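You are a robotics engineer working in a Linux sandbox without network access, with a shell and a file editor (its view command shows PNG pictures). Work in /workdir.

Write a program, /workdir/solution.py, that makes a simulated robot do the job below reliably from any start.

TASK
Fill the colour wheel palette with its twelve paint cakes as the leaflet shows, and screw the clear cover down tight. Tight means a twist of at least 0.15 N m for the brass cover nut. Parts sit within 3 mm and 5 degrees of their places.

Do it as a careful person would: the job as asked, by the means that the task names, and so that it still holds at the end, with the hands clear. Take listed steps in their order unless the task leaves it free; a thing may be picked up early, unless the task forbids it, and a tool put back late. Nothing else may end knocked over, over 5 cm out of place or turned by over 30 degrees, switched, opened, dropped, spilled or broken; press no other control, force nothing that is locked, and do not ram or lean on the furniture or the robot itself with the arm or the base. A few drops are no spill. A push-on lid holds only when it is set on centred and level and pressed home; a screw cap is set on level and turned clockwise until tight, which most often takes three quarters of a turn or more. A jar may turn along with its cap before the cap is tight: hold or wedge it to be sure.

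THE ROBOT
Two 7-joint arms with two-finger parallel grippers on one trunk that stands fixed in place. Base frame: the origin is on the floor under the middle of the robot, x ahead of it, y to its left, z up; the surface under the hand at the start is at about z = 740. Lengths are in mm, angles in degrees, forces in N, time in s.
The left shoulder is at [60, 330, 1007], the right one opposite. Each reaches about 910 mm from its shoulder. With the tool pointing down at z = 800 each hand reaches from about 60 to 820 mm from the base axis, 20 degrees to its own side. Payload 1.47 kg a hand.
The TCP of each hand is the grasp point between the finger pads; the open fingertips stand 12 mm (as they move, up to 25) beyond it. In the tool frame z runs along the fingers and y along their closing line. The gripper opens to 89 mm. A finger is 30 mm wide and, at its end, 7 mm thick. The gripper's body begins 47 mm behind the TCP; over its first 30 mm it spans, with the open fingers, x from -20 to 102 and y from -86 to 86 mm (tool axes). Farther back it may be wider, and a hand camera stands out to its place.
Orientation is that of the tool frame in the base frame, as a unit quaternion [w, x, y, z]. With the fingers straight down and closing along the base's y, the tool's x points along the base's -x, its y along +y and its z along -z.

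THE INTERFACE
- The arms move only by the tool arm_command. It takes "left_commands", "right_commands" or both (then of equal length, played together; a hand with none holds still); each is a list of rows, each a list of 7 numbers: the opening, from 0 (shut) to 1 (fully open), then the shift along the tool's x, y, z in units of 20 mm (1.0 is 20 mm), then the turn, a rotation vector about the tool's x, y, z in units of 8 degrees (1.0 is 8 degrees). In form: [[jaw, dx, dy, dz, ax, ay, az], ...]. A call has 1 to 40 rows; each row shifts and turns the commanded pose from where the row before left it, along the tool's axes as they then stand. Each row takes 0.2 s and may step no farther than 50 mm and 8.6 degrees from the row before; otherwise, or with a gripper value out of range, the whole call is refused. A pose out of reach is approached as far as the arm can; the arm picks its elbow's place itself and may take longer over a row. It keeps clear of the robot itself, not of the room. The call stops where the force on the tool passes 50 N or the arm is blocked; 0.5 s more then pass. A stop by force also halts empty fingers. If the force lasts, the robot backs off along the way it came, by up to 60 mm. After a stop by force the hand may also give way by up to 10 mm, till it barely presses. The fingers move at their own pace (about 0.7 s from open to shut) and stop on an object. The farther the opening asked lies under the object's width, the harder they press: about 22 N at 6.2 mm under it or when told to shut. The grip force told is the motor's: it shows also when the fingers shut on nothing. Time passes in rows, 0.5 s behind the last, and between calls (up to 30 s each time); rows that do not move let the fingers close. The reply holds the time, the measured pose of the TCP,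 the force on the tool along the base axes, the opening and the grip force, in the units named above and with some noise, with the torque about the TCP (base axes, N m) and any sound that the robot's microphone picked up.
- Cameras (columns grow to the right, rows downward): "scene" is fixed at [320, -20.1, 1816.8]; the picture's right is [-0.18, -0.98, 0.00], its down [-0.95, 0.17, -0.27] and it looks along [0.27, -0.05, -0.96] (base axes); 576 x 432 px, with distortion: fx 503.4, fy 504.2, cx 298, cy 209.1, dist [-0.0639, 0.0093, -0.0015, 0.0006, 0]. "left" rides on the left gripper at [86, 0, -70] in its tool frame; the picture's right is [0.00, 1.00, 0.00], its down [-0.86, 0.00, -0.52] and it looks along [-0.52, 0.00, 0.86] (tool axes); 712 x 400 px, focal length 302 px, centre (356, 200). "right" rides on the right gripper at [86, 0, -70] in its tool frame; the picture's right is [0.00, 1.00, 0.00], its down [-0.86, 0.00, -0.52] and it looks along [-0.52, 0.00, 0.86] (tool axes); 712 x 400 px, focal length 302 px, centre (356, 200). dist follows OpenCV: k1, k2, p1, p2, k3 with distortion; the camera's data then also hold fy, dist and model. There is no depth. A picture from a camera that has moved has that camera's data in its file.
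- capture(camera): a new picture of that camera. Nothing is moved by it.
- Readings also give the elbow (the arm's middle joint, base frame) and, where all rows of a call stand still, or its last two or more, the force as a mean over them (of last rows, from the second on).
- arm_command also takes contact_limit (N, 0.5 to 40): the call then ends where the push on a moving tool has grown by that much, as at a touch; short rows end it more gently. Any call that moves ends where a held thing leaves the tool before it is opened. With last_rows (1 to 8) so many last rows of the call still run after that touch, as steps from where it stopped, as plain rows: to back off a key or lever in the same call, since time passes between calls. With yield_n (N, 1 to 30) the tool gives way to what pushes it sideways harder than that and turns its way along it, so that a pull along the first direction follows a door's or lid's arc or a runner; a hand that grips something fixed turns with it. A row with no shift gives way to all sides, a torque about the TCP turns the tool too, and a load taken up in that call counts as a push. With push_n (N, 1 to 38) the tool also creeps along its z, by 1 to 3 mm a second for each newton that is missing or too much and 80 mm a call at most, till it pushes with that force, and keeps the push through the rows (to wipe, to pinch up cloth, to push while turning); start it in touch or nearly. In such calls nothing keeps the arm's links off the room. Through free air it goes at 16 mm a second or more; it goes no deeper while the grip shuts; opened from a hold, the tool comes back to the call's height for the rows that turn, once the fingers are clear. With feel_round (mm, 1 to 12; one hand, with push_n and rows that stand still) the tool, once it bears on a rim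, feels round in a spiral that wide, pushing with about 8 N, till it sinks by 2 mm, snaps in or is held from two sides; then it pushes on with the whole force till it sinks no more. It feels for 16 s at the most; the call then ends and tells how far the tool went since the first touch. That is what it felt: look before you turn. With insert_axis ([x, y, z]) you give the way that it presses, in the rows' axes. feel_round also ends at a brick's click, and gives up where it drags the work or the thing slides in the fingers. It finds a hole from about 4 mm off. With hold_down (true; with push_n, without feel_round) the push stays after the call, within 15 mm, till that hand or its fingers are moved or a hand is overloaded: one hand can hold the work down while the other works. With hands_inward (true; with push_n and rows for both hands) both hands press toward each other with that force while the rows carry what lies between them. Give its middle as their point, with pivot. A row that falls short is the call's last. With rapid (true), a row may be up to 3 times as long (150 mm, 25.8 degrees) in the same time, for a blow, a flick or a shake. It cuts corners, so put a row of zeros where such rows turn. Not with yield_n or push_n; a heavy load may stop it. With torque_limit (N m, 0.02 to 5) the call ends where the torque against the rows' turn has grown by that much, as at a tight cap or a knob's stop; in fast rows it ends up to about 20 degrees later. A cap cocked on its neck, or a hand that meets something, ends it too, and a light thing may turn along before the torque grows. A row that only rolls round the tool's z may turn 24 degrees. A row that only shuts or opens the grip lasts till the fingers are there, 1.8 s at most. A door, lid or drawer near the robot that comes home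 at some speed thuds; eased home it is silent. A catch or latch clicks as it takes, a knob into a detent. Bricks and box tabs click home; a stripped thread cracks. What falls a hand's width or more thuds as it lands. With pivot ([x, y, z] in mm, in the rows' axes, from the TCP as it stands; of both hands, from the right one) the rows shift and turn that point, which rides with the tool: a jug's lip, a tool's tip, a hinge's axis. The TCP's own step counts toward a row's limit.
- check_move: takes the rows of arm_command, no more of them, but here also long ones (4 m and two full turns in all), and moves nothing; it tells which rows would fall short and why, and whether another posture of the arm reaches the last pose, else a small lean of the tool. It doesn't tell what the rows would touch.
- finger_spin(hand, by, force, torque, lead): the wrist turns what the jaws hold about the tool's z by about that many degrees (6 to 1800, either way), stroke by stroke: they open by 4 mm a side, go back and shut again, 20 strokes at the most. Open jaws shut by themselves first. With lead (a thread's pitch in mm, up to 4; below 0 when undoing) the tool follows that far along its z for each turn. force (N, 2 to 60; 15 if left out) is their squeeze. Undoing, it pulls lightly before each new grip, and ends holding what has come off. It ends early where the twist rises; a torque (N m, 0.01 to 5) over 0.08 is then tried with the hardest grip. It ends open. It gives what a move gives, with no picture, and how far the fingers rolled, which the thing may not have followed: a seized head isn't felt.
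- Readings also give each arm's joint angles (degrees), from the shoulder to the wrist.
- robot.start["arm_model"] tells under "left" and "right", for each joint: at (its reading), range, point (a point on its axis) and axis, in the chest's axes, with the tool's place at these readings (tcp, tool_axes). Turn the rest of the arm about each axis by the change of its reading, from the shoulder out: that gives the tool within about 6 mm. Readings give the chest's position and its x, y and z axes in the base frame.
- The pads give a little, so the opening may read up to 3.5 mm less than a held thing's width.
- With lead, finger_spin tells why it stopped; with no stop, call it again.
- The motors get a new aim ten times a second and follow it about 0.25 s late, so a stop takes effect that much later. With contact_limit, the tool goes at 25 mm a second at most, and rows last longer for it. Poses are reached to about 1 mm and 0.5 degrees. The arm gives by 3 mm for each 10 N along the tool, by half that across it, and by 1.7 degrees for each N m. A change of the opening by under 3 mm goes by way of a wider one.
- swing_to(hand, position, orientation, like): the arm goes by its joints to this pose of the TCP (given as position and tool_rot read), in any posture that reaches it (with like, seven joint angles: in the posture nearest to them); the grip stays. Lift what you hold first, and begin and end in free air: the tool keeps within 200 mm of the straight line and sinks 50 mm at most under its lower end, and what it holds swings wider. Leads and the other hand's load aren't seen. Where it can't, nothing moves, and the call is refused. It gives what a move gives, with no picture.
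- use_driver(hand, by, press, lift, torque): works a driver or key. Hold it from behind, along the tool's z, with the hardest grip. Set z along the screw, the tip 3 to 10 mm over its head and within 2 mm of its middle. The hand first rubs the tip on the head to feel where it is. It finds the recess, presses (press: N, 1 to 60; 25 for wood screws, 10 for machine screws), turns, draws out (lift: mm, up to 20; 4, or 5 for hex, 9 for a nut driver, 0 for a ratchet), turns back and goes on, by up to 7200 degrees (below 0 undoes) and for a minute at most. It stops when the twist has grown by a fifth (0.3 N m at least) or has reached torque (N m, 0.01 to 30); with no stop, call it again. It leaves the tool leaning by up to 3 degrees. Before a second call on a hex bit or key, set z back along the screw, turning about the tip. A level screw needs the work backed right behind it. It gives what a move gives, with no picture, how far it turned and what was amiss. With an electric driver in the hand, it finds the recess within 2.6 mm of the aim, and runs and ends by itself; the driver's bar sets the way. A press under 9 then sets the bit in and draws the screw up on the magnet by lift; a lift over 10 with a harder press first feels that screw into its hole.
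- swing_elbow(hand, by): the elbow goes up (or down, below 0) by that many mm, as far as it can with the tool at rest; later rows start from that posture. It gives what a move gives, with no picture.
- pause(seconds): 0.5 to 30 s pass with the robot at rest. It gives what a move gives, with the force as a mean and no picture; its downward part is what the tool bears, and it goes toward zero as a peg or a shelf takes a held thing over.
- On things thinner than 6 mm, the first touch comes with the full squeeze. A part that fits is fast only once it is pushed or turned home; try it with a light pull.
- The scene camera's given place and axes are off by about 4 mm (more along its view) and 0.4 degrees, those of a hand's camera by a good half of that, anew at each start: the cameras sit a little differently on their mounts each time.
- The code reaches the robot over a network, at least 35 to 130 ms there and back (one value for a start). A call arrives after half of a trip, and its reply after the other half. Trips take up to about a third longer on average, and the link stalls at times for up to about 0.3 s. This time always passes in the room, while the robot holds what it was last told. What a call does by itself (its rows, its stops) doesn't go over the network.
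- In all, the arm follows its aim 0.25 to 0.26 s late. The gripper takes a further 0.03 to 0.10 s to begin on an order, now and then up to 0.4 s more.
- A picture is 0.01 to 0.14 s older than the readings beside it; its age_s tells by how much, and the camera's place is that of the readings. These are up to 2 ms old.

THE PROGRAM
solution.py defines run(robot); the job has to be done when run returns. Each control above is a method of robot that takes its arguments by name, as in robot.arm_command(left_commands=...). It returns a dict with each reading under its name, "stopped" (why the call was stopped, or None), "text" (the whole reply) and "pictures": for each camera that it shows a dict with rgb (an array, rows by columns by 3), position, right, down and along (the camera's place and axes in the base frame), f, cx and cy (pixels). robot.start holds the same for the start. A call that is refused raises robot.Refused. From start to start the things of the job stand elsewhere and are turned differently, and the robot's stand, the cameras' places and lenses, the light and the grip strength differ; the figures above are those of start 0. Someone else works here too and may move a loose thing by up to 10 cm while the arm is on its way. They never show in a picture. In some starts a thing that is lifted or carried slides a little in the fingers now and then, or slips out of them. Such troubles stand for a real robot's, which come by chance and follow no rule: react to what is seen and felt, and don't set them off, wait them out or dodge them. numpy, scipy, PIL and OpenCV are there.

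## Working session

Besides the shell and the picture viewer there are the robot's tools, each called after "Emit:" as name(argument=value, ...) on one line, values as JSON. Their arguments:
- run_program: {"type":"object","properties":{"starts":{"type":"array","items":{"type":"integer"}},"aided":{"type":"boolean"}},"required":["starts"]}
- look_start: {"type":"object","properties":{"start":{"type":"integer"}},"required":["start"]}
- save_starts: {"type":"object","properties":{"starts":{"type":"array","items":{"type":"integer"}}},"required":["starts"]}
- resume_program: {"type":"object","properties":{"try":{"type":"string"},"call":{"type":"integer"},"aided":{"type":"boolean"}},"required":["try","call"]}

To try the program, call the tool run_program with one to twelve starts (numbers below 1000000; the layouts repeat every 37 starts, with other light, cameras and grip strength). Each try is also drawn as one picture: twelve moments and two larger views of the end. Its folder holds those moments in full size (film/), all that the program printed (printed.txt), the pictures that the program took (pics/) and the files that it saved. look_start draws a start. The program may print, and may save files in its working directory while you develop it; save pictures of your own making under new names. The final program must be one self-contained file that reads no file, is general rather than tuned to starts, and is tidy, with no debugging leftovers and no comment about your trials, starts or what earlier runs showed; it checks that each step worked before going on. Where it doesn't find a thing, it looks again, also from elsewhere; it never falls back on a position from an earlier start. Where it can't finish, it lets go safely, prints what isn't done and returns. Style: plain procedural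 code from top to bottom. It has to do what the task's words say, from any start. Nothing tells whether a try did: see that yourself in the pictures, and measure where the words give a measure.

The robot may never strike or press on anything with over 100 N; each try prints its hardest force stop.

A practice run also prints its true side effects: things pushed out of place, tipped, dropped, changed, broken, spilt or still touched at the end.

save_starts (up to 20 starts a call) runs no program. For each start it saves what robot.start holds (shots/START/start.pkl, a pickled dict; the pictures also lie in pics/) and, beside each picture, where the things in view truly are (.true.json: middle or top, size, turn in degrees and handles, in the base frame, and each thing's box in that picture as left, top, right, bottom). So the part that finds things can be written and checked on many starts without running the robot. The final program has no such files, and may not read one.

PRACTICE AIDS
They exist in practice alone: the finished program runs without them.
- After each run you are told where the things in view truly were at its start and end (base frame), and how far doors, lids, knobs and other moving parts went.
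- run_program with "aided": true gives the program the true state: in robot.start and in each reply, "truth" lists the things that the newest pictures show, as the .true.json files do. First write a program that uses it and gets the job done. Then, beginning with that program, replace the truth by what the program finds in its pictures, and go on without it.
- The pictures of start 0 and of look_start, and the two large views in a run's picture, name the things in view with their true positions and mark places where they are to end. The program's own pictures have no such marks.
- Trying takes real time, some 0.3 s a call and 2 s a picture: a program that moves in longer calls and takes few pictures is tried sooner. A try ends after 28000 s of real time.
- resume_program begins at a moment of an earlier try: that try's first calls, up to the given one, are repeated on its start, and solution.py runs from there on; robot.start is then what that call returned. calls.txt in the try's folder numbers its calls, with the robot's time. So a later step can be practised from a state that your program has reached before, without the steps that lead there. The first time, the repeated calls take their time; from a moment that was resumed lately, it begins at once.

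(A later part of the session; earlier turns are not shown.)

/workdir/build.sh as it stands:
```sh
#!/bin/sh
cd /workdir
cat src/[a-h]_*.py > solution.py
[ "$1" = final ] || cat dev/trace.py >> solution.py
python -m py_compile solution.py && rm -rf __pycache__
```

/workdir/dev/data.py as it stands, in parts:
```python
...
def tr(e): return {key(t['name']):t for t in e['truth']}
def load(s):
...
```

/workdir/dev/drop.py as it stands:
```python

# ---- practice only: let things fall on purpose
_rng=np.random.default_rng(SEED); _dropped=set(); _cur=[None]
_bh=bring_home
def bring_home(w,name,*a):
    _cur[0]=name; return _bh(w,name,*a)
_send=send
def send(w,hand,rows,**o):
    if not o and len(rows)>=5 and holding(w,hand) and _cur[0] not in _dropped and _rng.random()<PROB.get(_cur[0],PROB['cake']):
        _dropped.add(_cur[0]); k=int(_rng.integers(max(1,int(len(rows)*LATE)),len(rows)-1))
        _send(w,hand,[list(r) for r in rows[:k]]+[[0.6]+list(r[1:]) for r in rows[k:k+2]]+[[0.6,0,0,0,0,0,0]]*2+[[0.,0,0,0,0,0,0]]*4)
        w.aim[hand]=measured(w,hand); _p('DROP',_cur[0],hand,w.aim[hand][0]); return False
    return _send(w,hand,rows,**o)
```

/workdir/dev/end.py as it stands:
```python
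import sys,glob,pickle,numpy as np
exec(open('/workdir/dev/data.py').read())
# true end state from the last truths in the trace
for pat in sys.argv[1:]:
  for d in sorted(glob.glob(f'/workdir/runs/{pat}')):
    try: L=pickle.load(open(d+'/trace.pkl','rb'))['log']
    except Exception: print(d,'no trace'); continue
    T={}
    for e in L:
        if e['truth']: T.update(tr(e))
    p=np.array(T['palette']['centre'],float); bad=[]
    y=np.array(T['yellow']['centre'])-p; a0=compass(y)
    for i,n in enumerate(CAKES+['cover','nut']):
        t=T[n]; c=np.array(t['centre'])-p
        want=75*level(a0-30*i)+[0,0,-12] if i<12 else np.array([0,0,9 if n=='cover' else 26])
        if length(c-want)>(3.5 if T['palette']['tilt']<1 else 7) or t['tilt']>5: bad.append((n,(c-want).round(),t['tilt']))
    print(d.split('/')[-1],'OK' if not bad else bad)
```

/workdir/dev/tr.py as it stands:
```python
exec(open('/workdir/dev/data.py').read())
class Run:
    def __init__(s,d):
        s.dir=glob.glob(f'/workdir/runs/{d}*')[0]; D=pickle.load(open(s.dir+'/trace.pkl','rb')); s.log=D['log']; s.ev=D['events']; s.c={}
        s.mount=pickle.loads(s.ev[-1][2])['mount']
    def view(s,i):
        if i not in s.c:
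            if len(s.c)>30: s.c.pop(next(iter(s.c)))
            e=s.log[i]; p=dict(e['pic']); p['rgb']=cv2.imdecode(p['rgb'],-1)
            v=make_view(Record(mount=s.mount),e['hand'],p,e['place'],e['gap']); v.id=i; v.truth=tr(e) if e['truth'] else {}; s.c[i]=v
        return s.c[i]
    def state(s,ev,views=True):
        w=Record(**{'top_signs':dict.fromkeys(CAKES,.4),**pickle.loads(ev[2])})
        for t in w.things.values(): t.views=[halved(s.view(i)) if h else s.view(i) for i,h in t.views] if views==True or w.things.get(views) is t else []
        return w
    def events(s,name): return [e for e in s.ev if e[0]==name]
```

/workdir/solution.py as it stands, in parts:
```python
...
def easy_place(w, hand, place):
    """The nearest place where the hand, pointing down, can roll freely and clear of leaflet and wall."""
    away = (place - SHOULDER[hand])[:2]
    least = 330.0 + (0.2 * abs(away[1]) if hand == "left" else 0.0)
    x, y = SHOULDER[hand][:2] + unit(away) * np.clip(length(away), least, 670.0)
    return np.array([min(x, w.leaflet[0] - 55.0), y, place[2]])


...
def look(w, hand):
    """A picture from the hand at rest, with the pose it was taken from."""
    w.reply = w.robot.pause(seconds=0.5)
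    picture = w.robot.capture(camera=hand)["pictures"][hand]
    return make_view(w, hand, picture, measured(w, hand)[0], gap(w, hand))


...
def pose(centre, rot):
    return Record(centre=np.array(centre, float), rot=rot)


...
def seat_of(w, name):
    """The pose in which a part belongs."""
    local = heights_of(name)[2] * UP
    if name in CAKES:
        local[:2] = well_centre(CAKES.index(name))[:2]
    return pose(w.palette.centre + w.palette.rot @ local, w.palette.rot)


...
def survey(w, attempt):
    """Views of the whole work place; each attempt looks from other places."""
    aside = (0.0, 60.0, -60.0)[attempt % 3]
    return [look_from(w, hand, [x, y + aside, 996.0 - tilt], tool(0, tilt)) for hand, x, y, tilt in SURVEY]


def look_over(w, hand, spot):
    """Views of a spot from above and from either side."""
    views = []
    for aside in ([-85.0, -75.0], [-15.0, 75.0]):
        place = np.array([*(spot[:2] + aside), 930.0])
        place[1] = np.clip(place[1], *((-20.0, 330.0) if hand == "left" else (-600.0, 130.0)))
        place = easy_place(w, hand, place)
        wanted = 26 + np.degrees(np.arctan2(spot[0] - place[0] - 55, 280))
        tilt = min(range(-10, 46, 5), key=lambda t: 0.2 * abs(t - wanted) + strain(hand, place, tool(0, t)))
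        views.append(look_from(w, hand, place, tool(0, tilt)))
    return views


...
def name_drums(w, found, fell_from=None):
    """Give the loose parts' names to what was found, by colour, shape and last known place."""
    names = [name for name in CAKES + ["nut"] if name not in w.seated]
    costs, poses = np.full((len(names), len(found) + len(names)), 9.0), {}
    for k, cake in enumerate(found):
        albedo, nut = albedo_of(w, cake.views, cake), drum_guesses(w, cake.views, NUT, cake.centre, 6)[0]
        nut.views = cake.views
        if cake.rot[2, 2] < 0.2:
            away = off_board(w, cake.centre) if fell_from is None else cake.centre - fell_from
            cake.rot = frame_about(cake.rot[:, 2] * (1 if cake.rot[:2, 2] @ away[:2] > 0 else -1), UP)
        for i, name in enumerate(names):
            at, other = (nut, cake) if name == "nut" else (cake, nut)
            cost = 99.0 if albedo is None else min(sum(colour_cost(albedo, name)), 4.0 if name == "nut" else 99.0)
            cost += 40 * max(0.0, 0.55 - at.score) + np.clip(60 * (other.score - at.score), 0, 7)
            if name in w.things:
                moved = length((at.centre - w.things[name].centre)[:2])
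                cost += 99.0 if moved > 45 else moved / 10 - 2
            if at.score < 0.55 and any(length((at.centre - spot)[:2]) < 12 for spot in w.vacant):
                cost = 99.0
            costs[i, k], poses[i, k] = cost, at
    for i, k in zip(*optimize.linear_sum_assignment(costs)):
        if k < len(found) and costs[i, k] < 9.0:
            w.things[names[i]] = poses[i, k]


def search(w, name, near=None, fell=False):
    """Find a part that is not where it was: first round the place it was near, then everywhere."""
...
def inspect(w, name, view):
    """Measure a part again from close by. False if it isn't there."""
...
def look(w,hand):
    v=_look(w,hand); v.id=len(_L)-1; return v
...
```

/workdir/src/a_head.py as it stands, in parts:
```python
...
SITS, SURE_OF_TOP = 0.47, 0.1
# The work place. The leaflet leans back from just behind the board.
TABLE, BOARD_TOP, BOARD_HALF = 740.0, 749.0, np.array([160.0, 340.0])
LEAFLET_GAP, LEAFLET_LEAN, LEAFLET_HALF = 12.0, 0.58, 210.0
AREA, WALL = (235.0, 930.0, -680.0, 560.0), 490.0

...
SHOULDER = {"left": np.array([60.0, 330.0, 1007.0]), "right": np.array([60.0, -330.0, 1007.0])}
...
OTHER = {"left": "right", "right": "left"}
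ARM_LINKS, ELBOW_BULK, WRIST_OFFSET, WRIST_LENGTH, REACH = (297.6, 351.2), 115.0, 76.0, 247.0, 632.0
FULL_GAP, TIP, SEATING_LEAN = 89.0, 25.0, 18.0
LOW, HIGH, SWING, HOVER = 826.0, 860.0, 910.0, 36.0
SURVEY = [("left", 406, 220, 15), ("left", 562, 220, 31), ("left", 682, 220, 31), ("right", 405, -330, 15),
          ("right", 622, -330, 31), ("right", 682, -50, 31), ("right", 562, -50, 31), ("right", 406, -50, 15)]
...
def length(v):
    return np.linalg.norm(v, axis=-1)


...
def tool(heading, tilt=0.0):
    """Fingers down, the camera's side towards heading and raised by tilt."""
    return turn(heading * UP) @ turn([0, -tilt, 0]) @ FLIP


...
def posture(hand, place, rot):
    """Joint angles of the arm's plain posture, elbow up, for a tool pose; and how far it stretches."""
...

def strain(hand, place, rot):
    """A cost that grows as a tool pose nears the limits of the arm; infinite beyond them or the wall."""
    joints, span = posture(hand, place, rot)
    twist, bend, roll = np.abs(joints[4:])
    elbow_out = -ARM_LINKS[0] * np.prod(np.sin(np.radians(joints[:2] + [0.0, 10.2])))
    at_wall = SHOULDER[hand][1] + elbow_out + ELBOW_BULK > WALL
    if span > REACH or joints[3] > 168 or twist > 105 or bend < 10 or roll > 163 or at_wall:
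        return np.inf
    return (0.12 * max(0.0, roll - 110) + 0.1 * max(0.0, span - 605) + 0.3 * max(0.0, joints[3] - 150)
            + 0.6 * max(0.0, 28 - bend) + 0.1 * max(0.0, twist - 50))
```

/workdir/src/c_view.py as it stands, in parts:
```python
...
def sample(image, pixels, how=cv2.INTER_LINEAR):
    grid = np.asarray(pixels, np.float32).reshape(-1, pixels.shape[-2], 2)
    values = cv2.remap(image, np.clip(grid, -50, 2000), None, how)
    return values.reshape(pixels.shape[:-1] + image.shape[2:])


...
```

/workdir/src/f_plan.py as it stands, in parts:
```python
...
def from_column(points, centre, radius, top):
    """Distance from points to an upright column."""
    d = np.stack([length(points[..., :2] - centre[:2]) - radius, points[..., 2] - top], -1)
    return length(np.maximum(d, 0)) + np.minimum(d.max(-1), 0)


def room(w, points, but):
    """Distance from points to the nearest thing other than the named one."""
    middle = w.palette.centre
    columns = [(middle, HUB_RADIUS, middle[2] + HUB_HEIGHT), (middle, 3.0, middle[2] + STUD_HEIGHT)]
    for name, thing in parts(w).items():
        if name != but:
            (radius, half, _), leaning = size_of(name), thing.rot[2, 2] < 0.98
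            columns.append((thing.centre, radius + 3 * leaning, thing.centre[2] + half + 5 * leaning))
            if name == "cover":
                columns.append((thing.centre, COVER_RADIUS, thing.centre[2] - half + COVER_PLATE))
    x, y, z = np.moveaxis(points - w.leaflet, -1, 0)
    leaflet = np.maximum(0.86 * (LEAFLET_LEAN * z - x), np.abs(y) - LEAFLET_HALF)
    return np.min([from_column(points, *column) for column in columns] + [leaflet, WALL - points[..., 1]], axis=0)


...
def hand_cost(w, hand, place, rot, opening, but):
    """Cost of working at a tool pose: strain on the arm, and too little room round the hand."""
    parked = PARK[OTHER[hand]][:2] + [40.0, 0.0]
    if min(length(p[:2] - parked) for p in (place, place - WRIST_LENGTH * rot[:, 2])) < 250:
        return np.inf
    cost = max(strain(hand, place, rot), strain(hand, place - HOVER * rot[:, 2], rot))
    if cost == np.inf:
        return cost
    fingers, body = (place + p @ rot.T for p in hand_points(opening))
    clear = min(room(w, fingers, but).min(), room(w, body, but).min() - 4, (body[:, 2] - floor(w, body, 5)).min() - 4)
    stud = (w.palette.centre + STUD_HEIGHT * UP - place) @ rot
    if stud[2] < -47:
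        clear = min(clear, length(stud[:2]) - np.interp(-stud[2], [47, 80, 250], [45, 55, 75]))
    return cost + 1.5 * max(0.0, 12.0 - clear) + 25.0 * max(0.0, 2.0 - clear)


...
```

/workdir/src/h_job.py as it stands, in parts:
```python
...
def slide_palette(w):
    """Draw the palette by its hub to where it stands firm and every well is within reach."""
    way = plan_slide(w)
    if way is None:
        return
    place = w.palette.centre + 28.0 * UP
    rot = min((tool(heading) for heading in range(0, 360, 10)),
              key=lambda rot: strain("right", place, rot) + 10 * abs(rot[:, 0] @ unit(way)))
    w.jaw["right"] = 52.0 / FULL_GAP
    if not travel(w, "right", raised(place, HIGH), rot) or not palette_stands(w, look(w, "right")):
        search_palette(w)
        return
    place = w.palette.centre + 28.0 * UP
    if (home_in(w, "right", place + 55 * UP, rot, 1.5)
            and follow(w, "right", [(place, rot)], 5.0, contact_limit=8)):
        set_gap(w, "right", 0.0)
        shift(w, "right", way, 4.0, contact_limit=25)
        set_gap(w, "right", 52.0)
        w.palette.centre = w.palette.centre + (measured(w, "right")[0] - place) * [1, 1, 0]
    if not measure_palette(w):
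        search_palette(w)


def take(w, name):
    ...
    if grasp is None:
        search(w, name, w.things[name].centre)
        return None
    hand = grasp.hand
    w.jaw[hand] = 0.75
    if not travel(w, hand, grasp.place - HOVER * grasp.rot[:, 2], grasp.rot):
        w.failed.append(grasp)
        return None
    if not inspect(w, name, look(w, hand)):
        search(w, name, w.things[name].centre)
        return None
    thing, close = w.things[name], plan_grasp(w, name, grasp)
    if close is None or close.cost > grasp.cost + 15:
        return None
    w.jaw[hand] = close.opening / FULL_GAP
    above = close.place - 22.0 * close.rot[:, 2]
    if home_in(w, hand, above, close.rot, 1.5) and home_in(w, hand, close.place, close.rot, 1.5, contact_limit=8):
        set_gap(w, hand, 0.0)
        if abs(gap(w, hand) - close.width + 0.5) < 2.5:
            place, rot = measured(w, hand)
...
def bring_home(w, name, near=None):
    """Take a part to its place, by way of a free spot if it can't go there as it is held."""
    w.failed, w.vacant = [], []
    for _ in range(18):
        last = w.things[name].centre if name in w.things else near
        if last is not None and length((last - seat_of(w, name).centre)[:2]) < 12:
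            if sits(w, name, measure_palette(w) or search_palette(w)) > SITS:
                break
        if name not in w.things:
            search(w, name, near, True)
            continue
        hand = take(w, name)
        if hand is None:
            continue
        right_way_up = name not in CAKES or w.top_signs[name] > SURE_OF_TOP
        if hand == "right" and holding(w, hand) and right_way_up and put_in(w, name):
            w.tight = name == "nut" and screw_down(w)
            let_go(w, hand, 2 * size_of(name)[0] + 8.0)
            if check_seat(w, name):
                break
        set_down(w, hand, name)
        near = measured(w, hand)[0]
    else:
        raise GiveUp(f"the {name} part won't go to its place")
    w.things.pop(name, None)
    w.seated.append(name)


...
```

View /tmp/a.png

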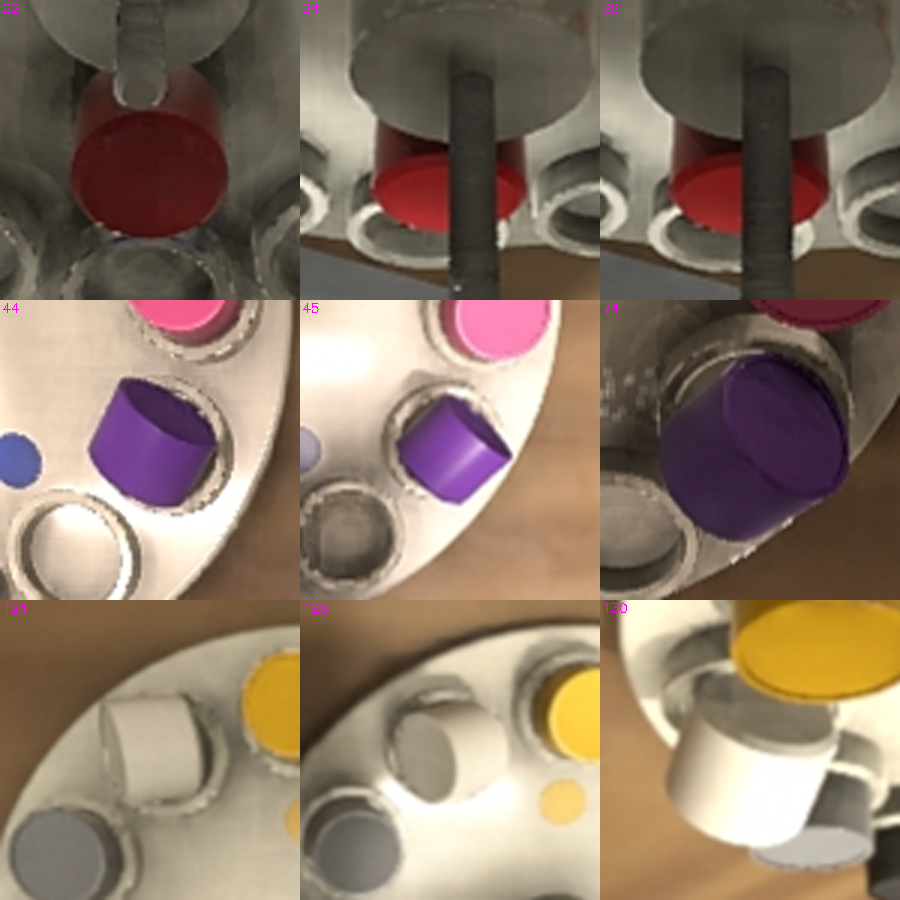

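```bash
cd /workdir; python - <<'E'
def sub(p,a,b):
    s=open(p).read(); assert s.count(a)==1,(p,a,s.count(a)); open(p,'w').write(s.replace(a,b))
sub('src/h_job.py','''    if not inspect(w, name, look(w, hand)):
        search(w, name, w.things[name].centre)
''','''    if not inspect(w, name, look(w, hand)):
        w.failed.append(grasp)
        search(w, name, w.things[name].centre)
''')
sub('src/g_track.py','if at.score < 0.55 and any(length((at.centre - spot)[:2]) < 12 for spot in w.vacant):','if at.score < 0.55 and sum(length((at.centre - spot)[:2]) < 12 for spot in w.vacant) > 1:')
sub('src/a_head.py','560.0), 490.0','560.0), 470.0')
sub('src/a_head.py','(297.6, 351.2), 115.0','(297.6, 351.2), 110.0')
sub('src/a_head.py','("left", 406, 220, 15)','("left", 406, 255, 15)')
sub('src/g_track.py','(0.0, 60.0, -60.0)[attempt % 3]','(0.0, 60.0, 30.0)[attempt % 3]')
sub('src/h_job.py','''        last = w.things[name].centre if name in w.things else near
        if last is not None and length((last - seat_of(w, name).centre)[:2]) < 12:
''','''        last = w.things.get(name) or (None if near is None else pose(near, np.eye(3)))
        if last and last.rot[2, 2] > 0.95 and length((last.centre - seat_of(w, name).centre)[:2]) < 12:
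''')
E
cat > /tmp/x.py <<'E'
exec(open('/workdir/dev/tr.py').read())
def el(h,p,r):
    j=posture(h,np.array(p,float),r)[0]; return SHOULDER[h][1]-ARM_LINKS[0]*np.prod(np.sin(np.radians(j[:2]+[0,10.2])))
w=Record(leaflet=np.array([790.,0,740]))
for aside in (0,60,30):
    print([round(el(h,easy_place(w,h,np.array([x,y+aside,996.-t])),tool(0,t))) for h,x,y,t in SURVEY[:3]])
import json
B=[]
for s in sorted(glob.glob('/workdir/shots/*/')):
    ys=set(); my=0
    for f in glob.glob(s+'pics/*.true.json')+glob.glob(s+'*.true.json'):
        J=json.load(open(f)); J=J if isinstance(J,list) else J.get('things',J)
        for t in J:
            if 'board' in t['name']: ys.add(tuple(t['centre'][:2]))
            if 'cake' in t['name']: my=max(my,t['centre'][1])
    B.append((s.split('/')[-2],ys,my))
print(B)
E
python /tmp/x.py; ./build.sh; (echo "SEED,LATE,PROB=None,0.55,{'cake':0.35,'cover':0.5,'nut':0.5}"; cat dev/drop.py) >> solution.py
```

```text
[360, 327, 308]
[337, 330, 321]
[350, 329, 314]
[('0', {(610.0, -165.0)}, 233.0), ('1', {(610.0, -115.0)}, 273.0), ('10', {(660.0, -65.0)}, 353.0), ('11', {(610.0, -115.0)}, 236.0), ('12', {(660.0, -115.0)}, 239.0), ('13', {(610.0, -165.0)}, 223.0), ('14', {(609.0, -155.0)}, 255.0), ('15', {(610.0, -165.0)}, 229.0), ('16', {(610.0, -165.0)}, 211.0), ('17', {(610.0, -165.0)}, 223.0), ('18', {(610.0, -165.0)}, 213.0), ('19', {(610.0, -165.0)}, 263.0), ('2', {(610.0, -165.0)}, 270.0), ('20', {(660.0, -165.0)}, 207.0), ('21', {(610.0, -115.0)}, 311.0), ('22', {(610.0, -65.0)}, 302.0), ('23', set(), 235.0), ('24', {(610.0, -165.0)}, 253.0), ('25', {(610.0, -165.0)}, 172.0), ('26', {(660.0, -165.0)}, 172.0), ('27', {(610.0, -165.0)}, 228.0), ('28', {(610.0, -165.0)}, 225.0), ('29', {(610.0, -165.0)}, 265.0), ('3', {(610.0, -165.0)}, 228.0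), ('30', {(610.0, -165.0)}, 219.0), ('31', {(610.0, -65.0)}, 285.0), ('32', {(610.0, -165.0)}, 233.0), ('33', {(610.0, 35.0)}, 445.0), ('34', {(660.0, -65.0)}, 355.0), ('35', {(610.0, -186.0)}, 181.0), ('36', {(610.0, -165.0)}, 224.0), ('4', set(), 333.0), ('5', {(610.0, -165.0)}, 245.0), ('6', {(610.0, -165.0)}, 257.0), ('7', {(610.0, -165.0)}, 249.0), ('8', {(610.0, -165.0)}, 242.0), ('9', {(610.0, -165.0)}, 219.0)]
```

```bash
cd /workdir; python - <<'E'
def sub(p,a,b,n=1):
    s=open(p).read(); assert s.count(a)==n,(p,a,s.count(a)); open(p,'w').write(s.replace(a,b))
sub('src/a_head.py','''# The work place. The leaflet leans back from just behind the board.''','''# The work place. The leaflet leans back from just behind the board; the wall is left of its middle.''')
sub('src/a_head.py','560.0), 470.0','560.0), 655.0')
sub('src/a_head.py','def strain(hand, place, rot):','def strain(w, hand, place, rot):')
sub('src/a_head.py','ELBOW_BULK > WALL','ELBOW_BULK > w.board.centre[1] + WALL')
sub('src/f_plan.py','max(strain(hand, place, rot), strain(hand, place','max(strain(w, hand, place, rot), strain(w, hand, place')
sub('src/g_track.py','+ strain(hand,','+ strain(w, hand,')
sub('src/h_job.py','strain("right"','strain(w, "right"')
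sub('src/f_plan.py','''    return np.min([from_column(points, *column) for column in columns] + [leaflet, WALL - points[..., 1]], axis=0)''','''    wall = w.board.centre[1] + WALL - points[..., 1]
    return np.min([from_column(points, *column) for column in columns] + [leaflet, wall], axis=0)''')
E
grep -n "strain(" src/*.py; awk 'length>120{print FILENAME": "FNR": "length}' src/*.py; ./build.sh; (echo "SEED,LATE,PROB=None,0.55,{'cake':0.35,'cover':0.5,'nut':0.5}"; cat dev/drop.py) >> solution.py
```

```text
src/a_head.py:136:def strain(w, hand, place, rot):
src/f_plan.py:96:    cost = max(strain(w, hand, place, rot), strain(w, hand, place - HOVER * rot[:, 2], rot))
src/g_track.py:17:        tilt = min(range(-10, 46, 5), key=lambda t: 0.2 * abs(t - wanted) + strain(w, hand, place, tool(0, t)))
src/h_job.py:36:              key=lambda rot: strain(w, "right", place, rot) + 10 * abs(rot[:, 0] @ unit(way)))
```

Emit:
run_program(starts=[33,10,35,2,3,5], aided=true)

```text
start 33: the program ran to its end; ended at 1238 s after 819 calls; force stops 0; side effects: none; picture: runs/022_start33/film.png
truly, at the start (base frame, mm): colour wheel palette middle [570.0, 35.0, 780.0], turned -90.0 degrees; yellow paint cake middle [420.0, -79.0, 750.0], turned -149.0 degrees; orange paint cake middle [560.0, 445.0, 750.0], turned -36.0 degrees; red paint cake middle [639.0, -106.0, 759.0], turned 129.0 degrees; pink paint cake middle [705.0, 158.0, 759.0], turned -88.0 degrees; purple paint cake middle [335.0, 283.0, 750.0], turned -16.0 degrees; blue paint cake middle [758.0, 121.0, 759.0], turned -46.0 degrees; teal paint cake middle [372.0, 78.0, 750.0], turned 179.0 degrees; green paint cake middle [347.0, 354.0, 750.0], turned -82.0 degrees; brown paint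 cake middle [453.0, 193.0, 759.0], turned 168.0 degrees; black paint cake middle [736.0, 288.0, 759.0], turned -30.0 degrees; grey paint cake middle [626.0, 432.0, 750.0], turned 3.0 degrees; white paint cake middle [719.0, 57.0, 759.0], turned -43.0 degrees; clear palette cover middle [582.0, -260.0, 758.0], turned 102.0 degrees; brass cover nut middle [509.0, 202.0, 756.0], turned 169.0 degrees; paint project board middle [610.0, 35.0, 744.0], turned -90.0 degrees
truly, at the end (base frame, mm): colour wheel palette middle [568.0, 32.0, 780.0], turned -88.0 degrees; yellow paint cake middle [642.0, 34.0, 768.0], turned -154.0 degrees; orange paint cake middle [634.0, -4.0, 768.0], turned 2.0 degrees; red paint cake middle [607.0, -32.0, 768.0], turned 151.0 degrees; pink paint cake middle [570.0, -42.0, 768.0], turned -101.0 degrees; purple paint cake middle [532.0, -33.0, 768.0], turned -120.0 degrees; blue paint cake middle [504.0, -7.0, 768.0], turned -91.0 degrees; teal paint cake middle [493.0, 30.0, 768.0], turned -124.0 degrees; green paint cake middle [502.0, 68.0, 768.0], turned -59.0 degrees; brown paint cake middle [528.0, 96.0, 768.0], turned 163.0 degrees; black paint cake middle [405.0, 25.0, 750.0], turned -129.0 degrees; grey paint cake middle [626.0, 432.0, 750.0], turned 3.0 degrees; white paint cake middle [719.0, 57.0, 759.0], turned -43.0 degrees; clear palette cover middle [582.0, -260.0, 758.0], turned 102.0 degrees; brass cover nut middle [509.0, 202.0, 756.0], turned 169.0 degrees
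solution.py:750: RuntimeWarning: invalid value encountered in log
  back, front = (np.log(sample(view.rgb, pixels, cv2.INTER_CUBIC).mean(2) + 12) for pixels in (back, front))
Stopped: the black part won't go to its place
Not in place: black, grey, white, cover, nut
calls 819 pics 140 cpu 207 elbow (396.4, 1) wall 693

start 10: the program ran to its end; ended at 1955 s after 992 calls; force stops 0; side effects: none; picture: runs/022_start10/film.png
truly, at the start (base frame, mm): colour wheel palette middle [605.0, -42.0, 780.0], turned 86.0 degrees; yellow paint cake middle [490.0, 101.0, 755.0], turned 52.0 degrees; orange paint cake middle [663.0, 353.0, 750.0], turned 171.0 degrees; red paint cake middle [794.0, 11.0, 759.0], turned -131.0 degrees; pink paint cake middle [446.0, 236.0, 750.0], turned 51.0 degrees; purple paint cake middle [525.0, 161.0, 759.0], turned 27.0 degrees; blue paint cake middle [759.0, 256.0, 759.0], turned -132.0 degrees; teal paint cake middle [414.0, 290.0, 750.0], turned -34.0 degrees; green paint cake middle [612.0, 346.0, 750.0], turned -154.0 degrees; brown paint cake middle [631.0, 143.0, 759.0], turned 1.0 degrees; black paint cake middle [783.0, 191.0, 759.0], turned 18.0 degrees; grey paint cake middle [467.0, -160.0, 750.0], turned -12.0 degrees; white paint cake middle [587.0, 234.0, 759.0], turned -112.0 degrees; clear palette cover middle [655.0, -396.0, 758.0], turned 55.0 degrees; brass cover nut middle [397.0, -145.0, 747.0], turned -67.0 degrees; paint project board middle [660.0, -65.0, 744.0], turned -90.0 degrees
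truly, at the end (base frame, mm): colour wheel palette middle [604.0, -43.0, 780.0], turned 85.0 degrees; yellow paint cake middle [530.0, -37.0, 768.0], turned 33.0 degrees; orange paint cake middle [542.0, 0.0, 768.0], turned -158.0 degrees; red paint cake middle [572.0, 25.0, 768.0], turned 98.0 degrees; pink paint cake middle [610.0, 32.0, 768.0], turned 104.0 degrees; purple paint cake middle [647.0, 19.0, 768.0], turned -62.0 degrees; blue paint cake middle [672.0, -10.0, 768.0], turned 124.0 degrees; teal paint cake middle [679.0, -49.0, 768.0], turned 10.0 degrees; green paint cake middle [666.0, -85.0, 768.0], turned -126.0 degrees; brown paint cake middle [636.0, -110.0, 768.0], turned 16.0 degrees; black paint cake middle [598.0, -117.0, 768.0], turned 4.0 degrees; grey paint cake middle [561.0, -104.0, 768.0], turned -42.0 degrees; white paint cake middle [536.0, -75.0, 768.0], turned -35.0 degrees; clear palette cover middle [604.0, -43.0, 789.0], turned 101.0 degrees; brass cover nut middle [604.0, -43.0, 806.0], turned -99.0 degrees
Done.
calls 992 pics 167 cpu 369 elbow (478.8, 1) wall 594

start 35: the program ran to its end; ended at 2232 s after 1135 calls; force stops 0; side effects: none; picture: runs/022_start35/film.png
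truly, at the start (base frame, mm): colour wheel palette middle [570.0, -186.0, 780.0], turned -89.0 degrees; yellow paint cake middle [402.0, -59.0, 750.0], turned -3.0 degrees; orange paint cake middle [758.0, -72.0, 759.0], turned -10.0 degrees; red paint cake middle [305.0, 69.0, 750.0], turned 70.0 degrees; pink paint cake middle [512.0, 181.0, 753.0], turned 175.0 degrees; purple paint cake middle [809.0, 167.0, 750.0], turned 177.0 degrees; blue paint cake middle [560.0, -19.0, 759.0], turned -62.0 degrees; teal paint cake middle [724.0, -140.0, 759.0], turned -54.0 degrees; green paint cake middle [637.0, 164.0, 755.0], turned 171.0 degrees; brown paint cake middle [692.0, -45.0, 759.0], turned -102.0 degrees; black paint cake middle [613.0, -35.0, 759.0], turned -64.0 degrees; grey paint cake middle [397.0, -196.0, 750.0], turned 157.0 degrees; white paint cake middle [731.0, 133.0, 759.0], turned 67.0 degrees; clear palette cover middle [552.0, -482.0, 758.0], turned 84.0 degrees; brass cover nut middle [630.0, -312.0, 756.0], turned -93.0 degrees; paint project board middle [610.0, -186.0, 744.0], turned -89.0 degrees
truly, at the end (base frame, mm): colour wheel palette middle [567.0, -192.0, 780.0], turned -91.0 degrees; yellow paint cake middle [642.0, -193.0, 768.0], turned -56.0 degrees; orange paint cake middle [631.0, -230.0, 768.0], turned 22.0 degrees; red paint cake middle [603.0, -257.0, 768.0], turned -2.0 degrees; pink paint cake middle [566.0, -267.0, 768.0], turned 55.0 degrees; purple paint cake middle [528.0, -256.0, 768.0], turned 163.0 degrees; blue paint cake middle [501.0, -227.0, 768.0], turned 132.0 degrees; teal paint cake middle [492.0, -191.0, 768.0], turned 57.0 degrees; green paint cake middle [503.0, -153.0, 768.0], turned 41.0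 degrees; brown paint cake middle [531.0, -126.0, 768.0], turned -81.0 degrees; black paint cake middle [569.0, -117.0, 768.0], turned -92.0 degrees; grey paint cake middle [606.0, -128.0, 768.0], turned -40.0 degrees; white paint cake middle [633.0, -156.0, 768.0], turned -19.0 degrees; clear palette cover middle [567.0, -191.0, 789.0], turned 144.0 degrees; brass cover nut middle [567.0, -192.0, 806.0], turned -111.0 degrees; paint project board middle [610.0, -186.0, 744.0], turned -89.0 degrees
Done.
calls 1135 pics 189 cpu 491 elbow (364.7, 1) wall 472

start 2: the program ran to its end; ended at 1218 s after 671 calls; force stops 0; side effects: none; picture: runs/022_start2/film.png
truly, at the start (base frame, mm): colour wheel palette middle [600.0, -144.0, 780.0], turned 172.0 degrees; yellow paint cake middle [705.0, 165.0, 759.0], turned 120.0 degrees; orange paint cake middle [399.0, 18.0, 750.0], turned -118.0 degrees; red paint cake middle [424.0, 171.0, 753.0], turned -92.0 degrees; pink paint cake middle [346.0, -146.0, 750.0], turned -17.0 degrees; purple paint cake middle [634.0, 171.0, 759.0], turned 13.0 degrees; blue paint cake middle [642.0, 104.0, 759.0], turned 175.0 degrees; teal paint cake middle [644.0, 56.0, 759.0], turned 164.0 degrees; green paint cake middle [420.0, -181.0, 750.0], turned 168.0 degrees; brown paint cake middle [560.0, 270.0, 750.0], turned 152.0 degrees; black paint cake middle [523.0, 172.0, 759.0], turned -179.0 degrees; grey paint cake middle [765.0, 89.0, 759.0], turned 13.0 degrees; white paint cake middle [711.0, 67.0, 759.0], turned -180.0 degrees; clear palette cover middle [630.0, -456.0, 758.0], turned 77.0 degrees; brass cover nut middle [535.0, -298.0, 756.0], turned 77.0 degrees; paint project board middle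 [610.0, -165.0, 744.0], turned -90.0 degrees
truly, at the end (base frame, mm): colour wheel palette middle [600.0, -146.0, 780.0], turned 171.0 degrees; yellow paint cake middle [588.0, -220.0, 768.0], turned 86.0 degrees; orange paint cake middle [553.0, -204.0, 768.0], turned 171.0 degrees; red paint cake middle [530.0, -173.0, 768.0], turned 162.0 degrees; pink paint cake middle [525.0, -135.0, 768.0], turned 45.0 degrees; purple paint cake middle [541.0, -100.0, 768.0], turned 47.0 degrees; blue paint cake middle [572.0, -77.0, 768.0], turned 155.0 degrees; teal paint cake middle [611.0, -72.0, 768.0], turned 143.0 degrees; green paint cake middle [647.0, -87.0, 768.0], turned 148.0 degrees; brown paint cake middle [670.0, -119.0, 768.0], turned 67.0 degrees; black paint cake middle [674.0, -157.0, 768.0], turned -118.0 degrees; grey paint cake middle [658.0, -193.0, 768.0], turned 57.0 degrees; white paint cake middle [627.0, -216.0, 768.0], turned 164.0 degrees; clear palette cover middle [600.0, -146.0, 789.0], turned 107.0 degrees; brass cover nut middle [600.0, -146.0, 806.0], turned 62.0 degrees; paint project board middle [610.0, -165.0, 744.0], turned -90.0 degrees
Done.
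calls 671 pics 105 cpu 163 elbow (368.1, 2) wall 493

start 3: the program ran to its end; ended at 1948 s after 1009 calls; force stops 0; side effects: none; picture: runs/022_start3/film.png
truly, at the start (base frame, mm): colour wheel palette middle [570.0, -165.0, 780.0], turned -90.0 degrees; yellow paint cake middle [439.0, -84.0, 754.0], turned 97.0 degrees; orange paint cake middle [756.0, -29.0, 759.0], turned -28.0 degrees; red paint cake middle [671.0, 228.0, 750.0], turned 42.0 degrees; pink paint cake middle [596.0, -15.0, 759.0], turned -7.0 degrees; purple paint cake middle [698.0, 102.0, 759.0], turned -121.0 degrees; blue paint cake middle [797.0, 136.0, 753.0], turned -88.0 degrees; teal paint cake middle [347.0, 77.0, 750.0], turned 38.0 degrees; green paint cake middle [558.0, 63.0, 759.0], turned 68.0 degrees; brown paint cake middle [720.0, 174.0, 759.0], turned 142.0 degrees; black paint cake middle [627.0, 57.0, 759.0], turned -56.0 degrees; grey paint cake middle [380.0, -114.0, 750.0], turned 139.0 degrees; white paint cake middle [497.0, 170.0, 759.0], turned -17.0 degrees; clear palette cover middle [513.0, -431.0, 758.0], turned 88.0 degrees; brass cover nut middle [709.0, -263.0, 756.0], turned 12.0 degrees; paint project board middle [610.0, -165.0, 744.0], turned -90.0 degrees
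truly, at the end (base frame, mm): colour wheel palette middle [554.0, -171.0, 780.0], turned -87.0 degrees; yellow paint cake middle [630.0, -167.0, 768.0], turned 43.0 degrees; orange paint cake middle [621.0, -204.0, 768.0], turned 128.0 degrees; red paint cake middle [595.0, -233.0, 768.0], turned 119.0 degrees; pink paint cake middle [559.0, -245.0, 768.0], turned -25.0 degrees; purple paint cake middle [520.0, -237.0, 768.0], turned 176.0 degrees; blue paint cake middle [492.0, -212.0, 768.0], turned 175.0 degrees; teal paint cake middle [480.0, -174.0, 768.0], turned -63.0 degrees; green paint cake middle [488.0, -137.0, 768.0], turned 100.0 degrees; brown paint cake middle [513.0, -108.0, 768.0], turned 152.0 degrees; black paint cake middle [550.0, -96.0, 768.0], turned -65.0 degrees; grey paint cake middle [589.0, -104.0, 768.0], turned -42.0 degrees; white paint cake middle [617.0, -130.0, 768.0], turned -29.0 degrees; clear palette cover middle [554.0, -171.0, 789.0], turned 158.0 degrees; brass cover nut middle [554.0, -171.0, 806.0], turned -86.0 degrees; paint project board middle [610.0, -165.0, 744.0], turned -90.0 degrees
Done.
calls 1009 pics 168 cpu 579 elbow (399.4, 356) wall 493

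start 5: the program ran to its end; ended at 1747 s after 949 calls; force stops 0; side effects: none; picture: runs/022_start5/film.png
truly, at the start (base frame, mm): colour wheel palette middle [625.0, -160.0, 780.0], turned 4.0 degrees; yellow paint cake middle [360.0, -206.0, 750.0], turned 81.0 degrees; orange paint cake middle [650.0, 17.0, 759.0], turned 157.0 degrees; red paint cake middle [622.0, 126.0, 759.0], turned -158.0 degrees; pink paint cake middle [517.0, 166.0, 759.0], turned 94.0 degrees; purple paint cake middle [376.0, -22.0, 750.0], turned -117.0 degrees; blue paint cake middle [745.0, 81.0, 759.0], turned -147.0 degrees; teal paint cake middle [348.0, 83.0, 750.0], turned 137.0 degrees; green paint cake middle [590.0, 187.0, 754.0], turned -8.0 degrees; brown paint cake middle [698.0, 172.0, 759.0], turned 28.0 degrees; black paint cake middle [718.0, -7.0, 759.0], turned 121.0 degrees; grey paint cake middle [632.0, 245.0, 750.0], turned -61.0 degrees; white paint cake middle [363.0, -141.0, 750.0], turned 102.0 degrees; clear palette cover middle [611.0, -463.0, 758.0], turned -141.0 degrees; brass cover nut middle [560.0, 29.0, 756.0], turned -159.0 degrees; paint project board middle [610.0, -165.0, 744.0], turned -90.0 degrees
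truly, at the end (base frame, mm): colour wheel palette middle [617.0, -168.0, 780.0], turned 7.0 degrees; yellow paint cake middle [609.0, -93.0, 768.0], turned 93.0 degrees; orange paint cake middle [647.0, -99.0, 768.0], turned 129.0 degrees; red paint cake middle [678.0, -122.0, 768.0], turned 143.0 degrees; pink paint cake middle [691.0, -158.0, 768.0], turned 164.0 degrees; purple paint cake middle [686.0, -197.0, 768.0], turned -77.0 degrees; blue paint cake middle [662.0, -227.0, 768.0], turned -58.0 degrees; teal paint cake middle [626.0, -242.0, 768.0], turned 94.0 degrees; green paint cake middle [588.0, -237.0, 768.0], turned -19.0 degrees; brown paint cake middle [558.0, -213.0, 768.0], turned -44.0 degrees; black paint cake middle [543.0, -177.0, 768.0], turned 52.0 degrees; grey paint cake middle [548.0, -139.0, 768.0], turned -25.0 degrees; white paint cake middle [572.0, -108.0, 768.0], turned 113.0 degrees; clear palette cover middle [618.0, -168.0, 789.0], turned -100.0 degrees; brass cover nut middle [617.0, -168.0, 806.0], turned -138.0 degrees; paint project board middle [610.0, -165.0, 744.0], turned -90.0 degrees
Done.
calls 949 pics 148 cpu 325 elbow (354.7, 4) wall 494
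```

```bash
cd /workdir; python dev/end.py '022_*' | cut -c1-200; grep -c DROP runs/022_*/trace.txt; grep -H "blocked\|Traceback" runs/022_*/trace.txt | cut -c1-200
```

```text
022_start10 OK
022_start2 OK
022_start3 OK
022_start33 [('black', array([-161.,  -82.,  -18.]), 0), ('grey', array([ 22., 334., -18.]), 0), ('white', array([ 87., -14.,  -9.]), 0), ('cover', array([  14., -292.,  -31.]), 0), ('nut', array([-59
022_start35 OK
022_start5 OK
runs/022_start10/trace.txt:11
runs/022_start2/trace.txt:5
runs/022_start3/trace.txt:8
runs/022_start33/trace.txt:7
runs/022_start35/trace.txt:8
runs/022_start5/trace.txt:9
```

```bash
cd /workdir; python - <<'E'
def sub(p,a,b,n=1):
    s=open(p).read(); assert s.count(a)==n,(p,a,s.count(a)); open(p,'w').write(s.replace(a,b))
sub('src/e_find.py','''    back, front = (np.log(sample(view.rgb, pixels, cv2.INTER_CUBIC).mean(2) + 12) for pixels in (back, front))
''','''    back, front = (np.log(sample(view.rgb, pixels, cv2.INTER_CUBIC).mean(2).clip(0) + 12) for pixels in (back, front))
''')
E
grep -n "np.log\|np.sqrt\|arccos\|arcsin" src/*.py | cut -c1-170; sed -n '/ c34[5-9] /,/ c36[0-9] /p' runs/022_start3/trace.txt | cut -c1-160 | head -20; cat > dev/loops.py <<'E'
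import sys,glob,re
# per part: number of takes, failed takes, searches, time
for pat in sys.argv[1:]:
  for d in sorted(glob.glob(f'/workdir/runs/{pat}')):
    o=[];cur=None
    for l in open(d+'/trace.txt'):
        if '=====' in l: cur=[l.split()[-1][:3],0,0,0,0]; o.append(cur)
        if cur is None: continue
        if re.search(r' take (left|right)',l): cur[1]+=1
        if ' take None' in l: cur[2]+=1
        if ' from #' in l: cur[3]+=1
        if 'DROP' in l: cur[4]+=1
    print(d.split('/')[-1],' '.join('%s:%d/%d/s%d%s'%(*c[:4],'D'*c[4]) for c in o if c[1]>2 or c[2]>0 or c[3]>c[4]))
E
python dev/loops.py '022_*' '019_*'
```

```text
src/a_head.py:91:    return np.degrees(np.arccos(np.clip(a @ b, -1, 1)))
src/a_head.py:125:        upper, lower = (np.degrees(np.arccos(np.clip((a * a + span * span - b * b) / (2 * a * span), -1, 1)))
src/d_fit.py:43:                out = radius * level(compass(eye) + side * np.degrees(np.arccos(radius / length(eye[:2]))))
src/d_fit.py:71:        tone = cv2.GaussianBlur(np.log(view.rgb + 12) @ TONES, (0, 0), 0.7)
src/d_fit.py:74:        across = [np.sqrt(np.abs(c * c * xx + 2 * c * s * xy + s * s * yy))
src/e_find.py:49:        warmth = np.log((colour[..., 0] + 0.003) / (colour[..., 2] + 0.003))
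src/e_find.py:106:            tint = np.where(seen.all(1)[:, None], np.log(colour.mean(1) + 0.01), np.nan)
src/e_find.py:122:    tint = np.log(np.asarray(colour) + 0.02)
src/e_find.py:197:            tone = np.log(sample(view.rgb, pixels)[0].mean(1) + 12)
src/e_find.py:239:    back, front = (np.log(sample(view.rgb, pixels, cv2.INTER_CUBIC).mean(2).clip(0) + 12) for pixels in (back, front))
src/f_plan.py:151:        cost += 0.4 * abs(np.degrees(np.arcsin(rot[2, 1]))) + 0.4 * abs(lean) * straight + 40.0 * by_ends
src/g_track.py:77:    a, b = (np.log(c + 0.15 * c.max() + 0.01) for c in (albedo, np.array(ALBEDO[name])))
 611.3 c348  take left gap 25.8 held [-3.3  0.  17.8] lean 106 
 612.4 c350   in_hand #59 -> [-3.1 -0.  18.2] lean 106.3 sup 0.26 true [-3.2 -0.2 18.3] t90 
 612.4 c350   plan_set_down left [634. -21. 777.] h-105 t62 cost77  [5s]
 634.6 c358   inspect #60 True [633.  -25.4 759. ] t0>-88 s0.73 true [633. -25. 759.] t0 
 634.6 c358  set_down None [6s]
 634.6 c358   plan_grasp right [633. -25. 784.] h30 t0 cost0 True 
 638.4 c360     swing left [  4. -28.   0. 138.   0.  70.   4.]
022_start10 yel:3/1/s2D ora:3/0/s1D red:6/0/s1D pin:5/1/s1D pur:5/1/s1D gre:3/0/s1D bro:3/0/s1D
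022_start2 red:5/0/s1D gre:3/0/s1D
022_start3 ora:3/0/s1D red:4/2/s3D blu:4/0/s1D gre:5/2/s2D whi:4/0/s1D nut:5/1/s2D
022_start33 yel:3/1/s2D ora:3/0/s1D pur:3/0/s1D gre:3/0/s1D bla:17/0/s1D
022_start35 yel:3/0/s1D pur:3/0/s1D blu:3/0/s1D tea:3/0/s1D gre:4/0/s1D gre:3/5/s5D bla:5/3/s4D cov:3/0/s2D
022_start5 red:1/1/s1 pur:3/0/s1D blu:4/0/s1D gre:5/0/s1D bla:5/2/s3D gre:3/0/s1D nut:4/1/s2D
019_start21 red:3/1/s1
019_start22 
019_start23 
019_start24 gre:2/0/s1 nut:4/0/s1
019_start26 gre:2/1/s1
019_start27 
```

```bash
cd /workdir; grep -H elbow runs/01[5-9]*/printed.txt runs/02*/printed.txt | python -c "
import sys,re
o=[]
for l in sys.stdin:
    m=re.search(r'runs/(\S+)/printed.*elbow \((\S+), (\d+)\) wall (\d+)',l)
    if m and int(m[3])>5: o.append((round(int(m[4])-float(m[2])),m[1],m[3]))
print(sorted(o)[:12])"; f(){ sed -n "/===== $2/,/===== $3/p" runs/$1/trace.txt | grep -v "swing\|touch" | sed 's/  */ /g' | cut -d' ' -f3- | cut -c1-140; }; f 022_start35 green black | head -70
```

```text
[(94, '022_start3', '356'), (98, '020_start28', '401'), (118, '018_start16', '126'), (124, '015_start11', '64'), (126, '021_start32', '320'), (170, '021_start31', '242')]
c455 bring_home ===== green
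c455 plan_grasp left [639. 165. 776.] h91 t0 cost29 False 
c461 inspect #75 True [637.4 164.3 755.1] t40>89 s0.69 true [637. 165. 754.] t31 
c465 take left gap 25.7 held [ 1.2 -0. 20.4] lean 40 
c467 in_hand #76 -> [ 1.7 0. 21.1] lean 32.4 sup 0.35 true [ 1.6 -0.5 20.7] t32 
c467 plan_set_down left [576. 16. 776.] h45 t32 cost15 
c474 inspect #77 True [588.8 24.8 758.9] t0>-85 s0.66 true [588. 24. 759.] t0 
c474 set_down None 
c474 plan_grasp right [589. 25. 784.] h30 t0 cost0 True 
c480 inspect #78 True [588.6 24.5 759. ] t0>-153 s0.74 true [588. 24. 759.] t0 
c487 take right gap 25.6 held [ 0. -0. 24.9] lean -0 
c488 DROP green right [ 505.1 -149.1 823.6]
c488 travel FAILED right [ 504. -150. 823.] at [ 505. -149. 824.] J[ -0. 15. 23. 125. -9. 41. -41.] 
c488 put_in False [ 0.5 0.9 31.6] 
c488 set_down None 
c504 measure_palette True [ 568.7 -189.1 757. ] t0>161 yaw -1.2 sup 0.74 true [ 568. -189. 780.] t0 
c504 sits green n4 -0.38 off [ 1.6 -0.9 2.2] tilt 15.5 sup 0.49 true [370. 73. 753.] t90 
c504 search green (array([ 505.1, -149.1, 823.6]), True) from #83
c542 search -> [369.9 72.8 753. ] t90>-165 s0.72 true [370. 73. 753.] t90 [51s]
c542 plan_grasp left [364. 70. 771.] h-166 t8 cost39 False 
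c550 inspect #93 True [368.7 73.1 752.9] t90>-169 s0.67 true [370. 73. 753.] t90 
c555 take left gap 25.7 held [-4.3 0. 19. ] lean 83 
c557 in_hand #94 -> [-5. 0.1 18.9] lean 83.2 sup 0.39 true [-5.8 -0.4 19.4] t90 
c557 plan_set_down left [505. -40. 776.] h-135 t62 cost32 [11s]
inspect #95 True [498.1 -47.7 759. ] t0>-160 s0.70 true [498. -48. 759.] t0 
set_down None [12s]
plan_grasp right [498. -48. 784.] h30 t0 cost0 True 
inspect #97 True [498.2 -47.9 759. ] t0>-116 s0.71 true [498. -48. 759.] t0 
take right gap 25.6 held [ 0.3 -0. 24.5] lean -0 
in_hand #98 -> [ 0. 0. 24.3] lean -0.8 sup 0.38 true [-0.3 -0.6 24. ] t0 
palette_stands #98 True [ 568.8 -189.2 757. ] yaw -1.3 sup 0.62 
put_in True [-0.4 0.3 0.7] 
palette_stands #99 True [ 568.8 -189. 757. ] yaw -1.2 sup 0.65 
sits green n1 0.72 off [ 0.5 -0. 2.3] tilt 14.3 sup 0.44 true [ 504. -150. 768.] t0 
check_seat True 
bring_home ===== brown
plan_grasp right [693. -46. 784.] h20 t0 cost2 True 
inspect #100 True [692.1 -45. 759. ] t0>-167 s0.66 true [692. -45. 759.] t0 
take right gap 26.1 held [ 0.2 -0. 24.9] lean -0 
in_hand #101 -> [ 0.6 0.1 25.1] lean -0.6 sup 0.38 true [ 1.1 0.1 25.1] t0 
palette_stands #101 True [ 568.5 -189.1 757. ] yaw -1.2 sup 0.58 
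put_in True [ 0.4 -0.2 0.5] 
palette_stands #102 True [ 568.5 -189. 757. ] yaw -1.3 sup 0.61 
sits brown n1 0.72 off [0.9 0. 2.4] tilt 14.0 sup 0.54 true [ 533. -123. 768.] t0 
check_seat True 
bring_home ===== black
```

```bash
cd /workdir && cat build.sh && ./build.sh final && wc -l solution.py src/*.py && awk 'length>120' solution.py | wc -l
```

```text
#!/bin/sh
cd /workdir
cat src/[a-h]_*.py > solution.py
[ "$1" = final ] || cat dev/trace.py >> solution.py
python -m py_compile solution.py && rm -rf __pycache__
  1515 solution.py
   147 src/a_head.py
   125 src/b_move.py
    77 src/c_view.py
   162 src/d_fit.py
   291 src/e_find.py
   225 src/f_plan.py
   218 src/g_track.py
   270 src/h_job.py
  3030 total
0
```

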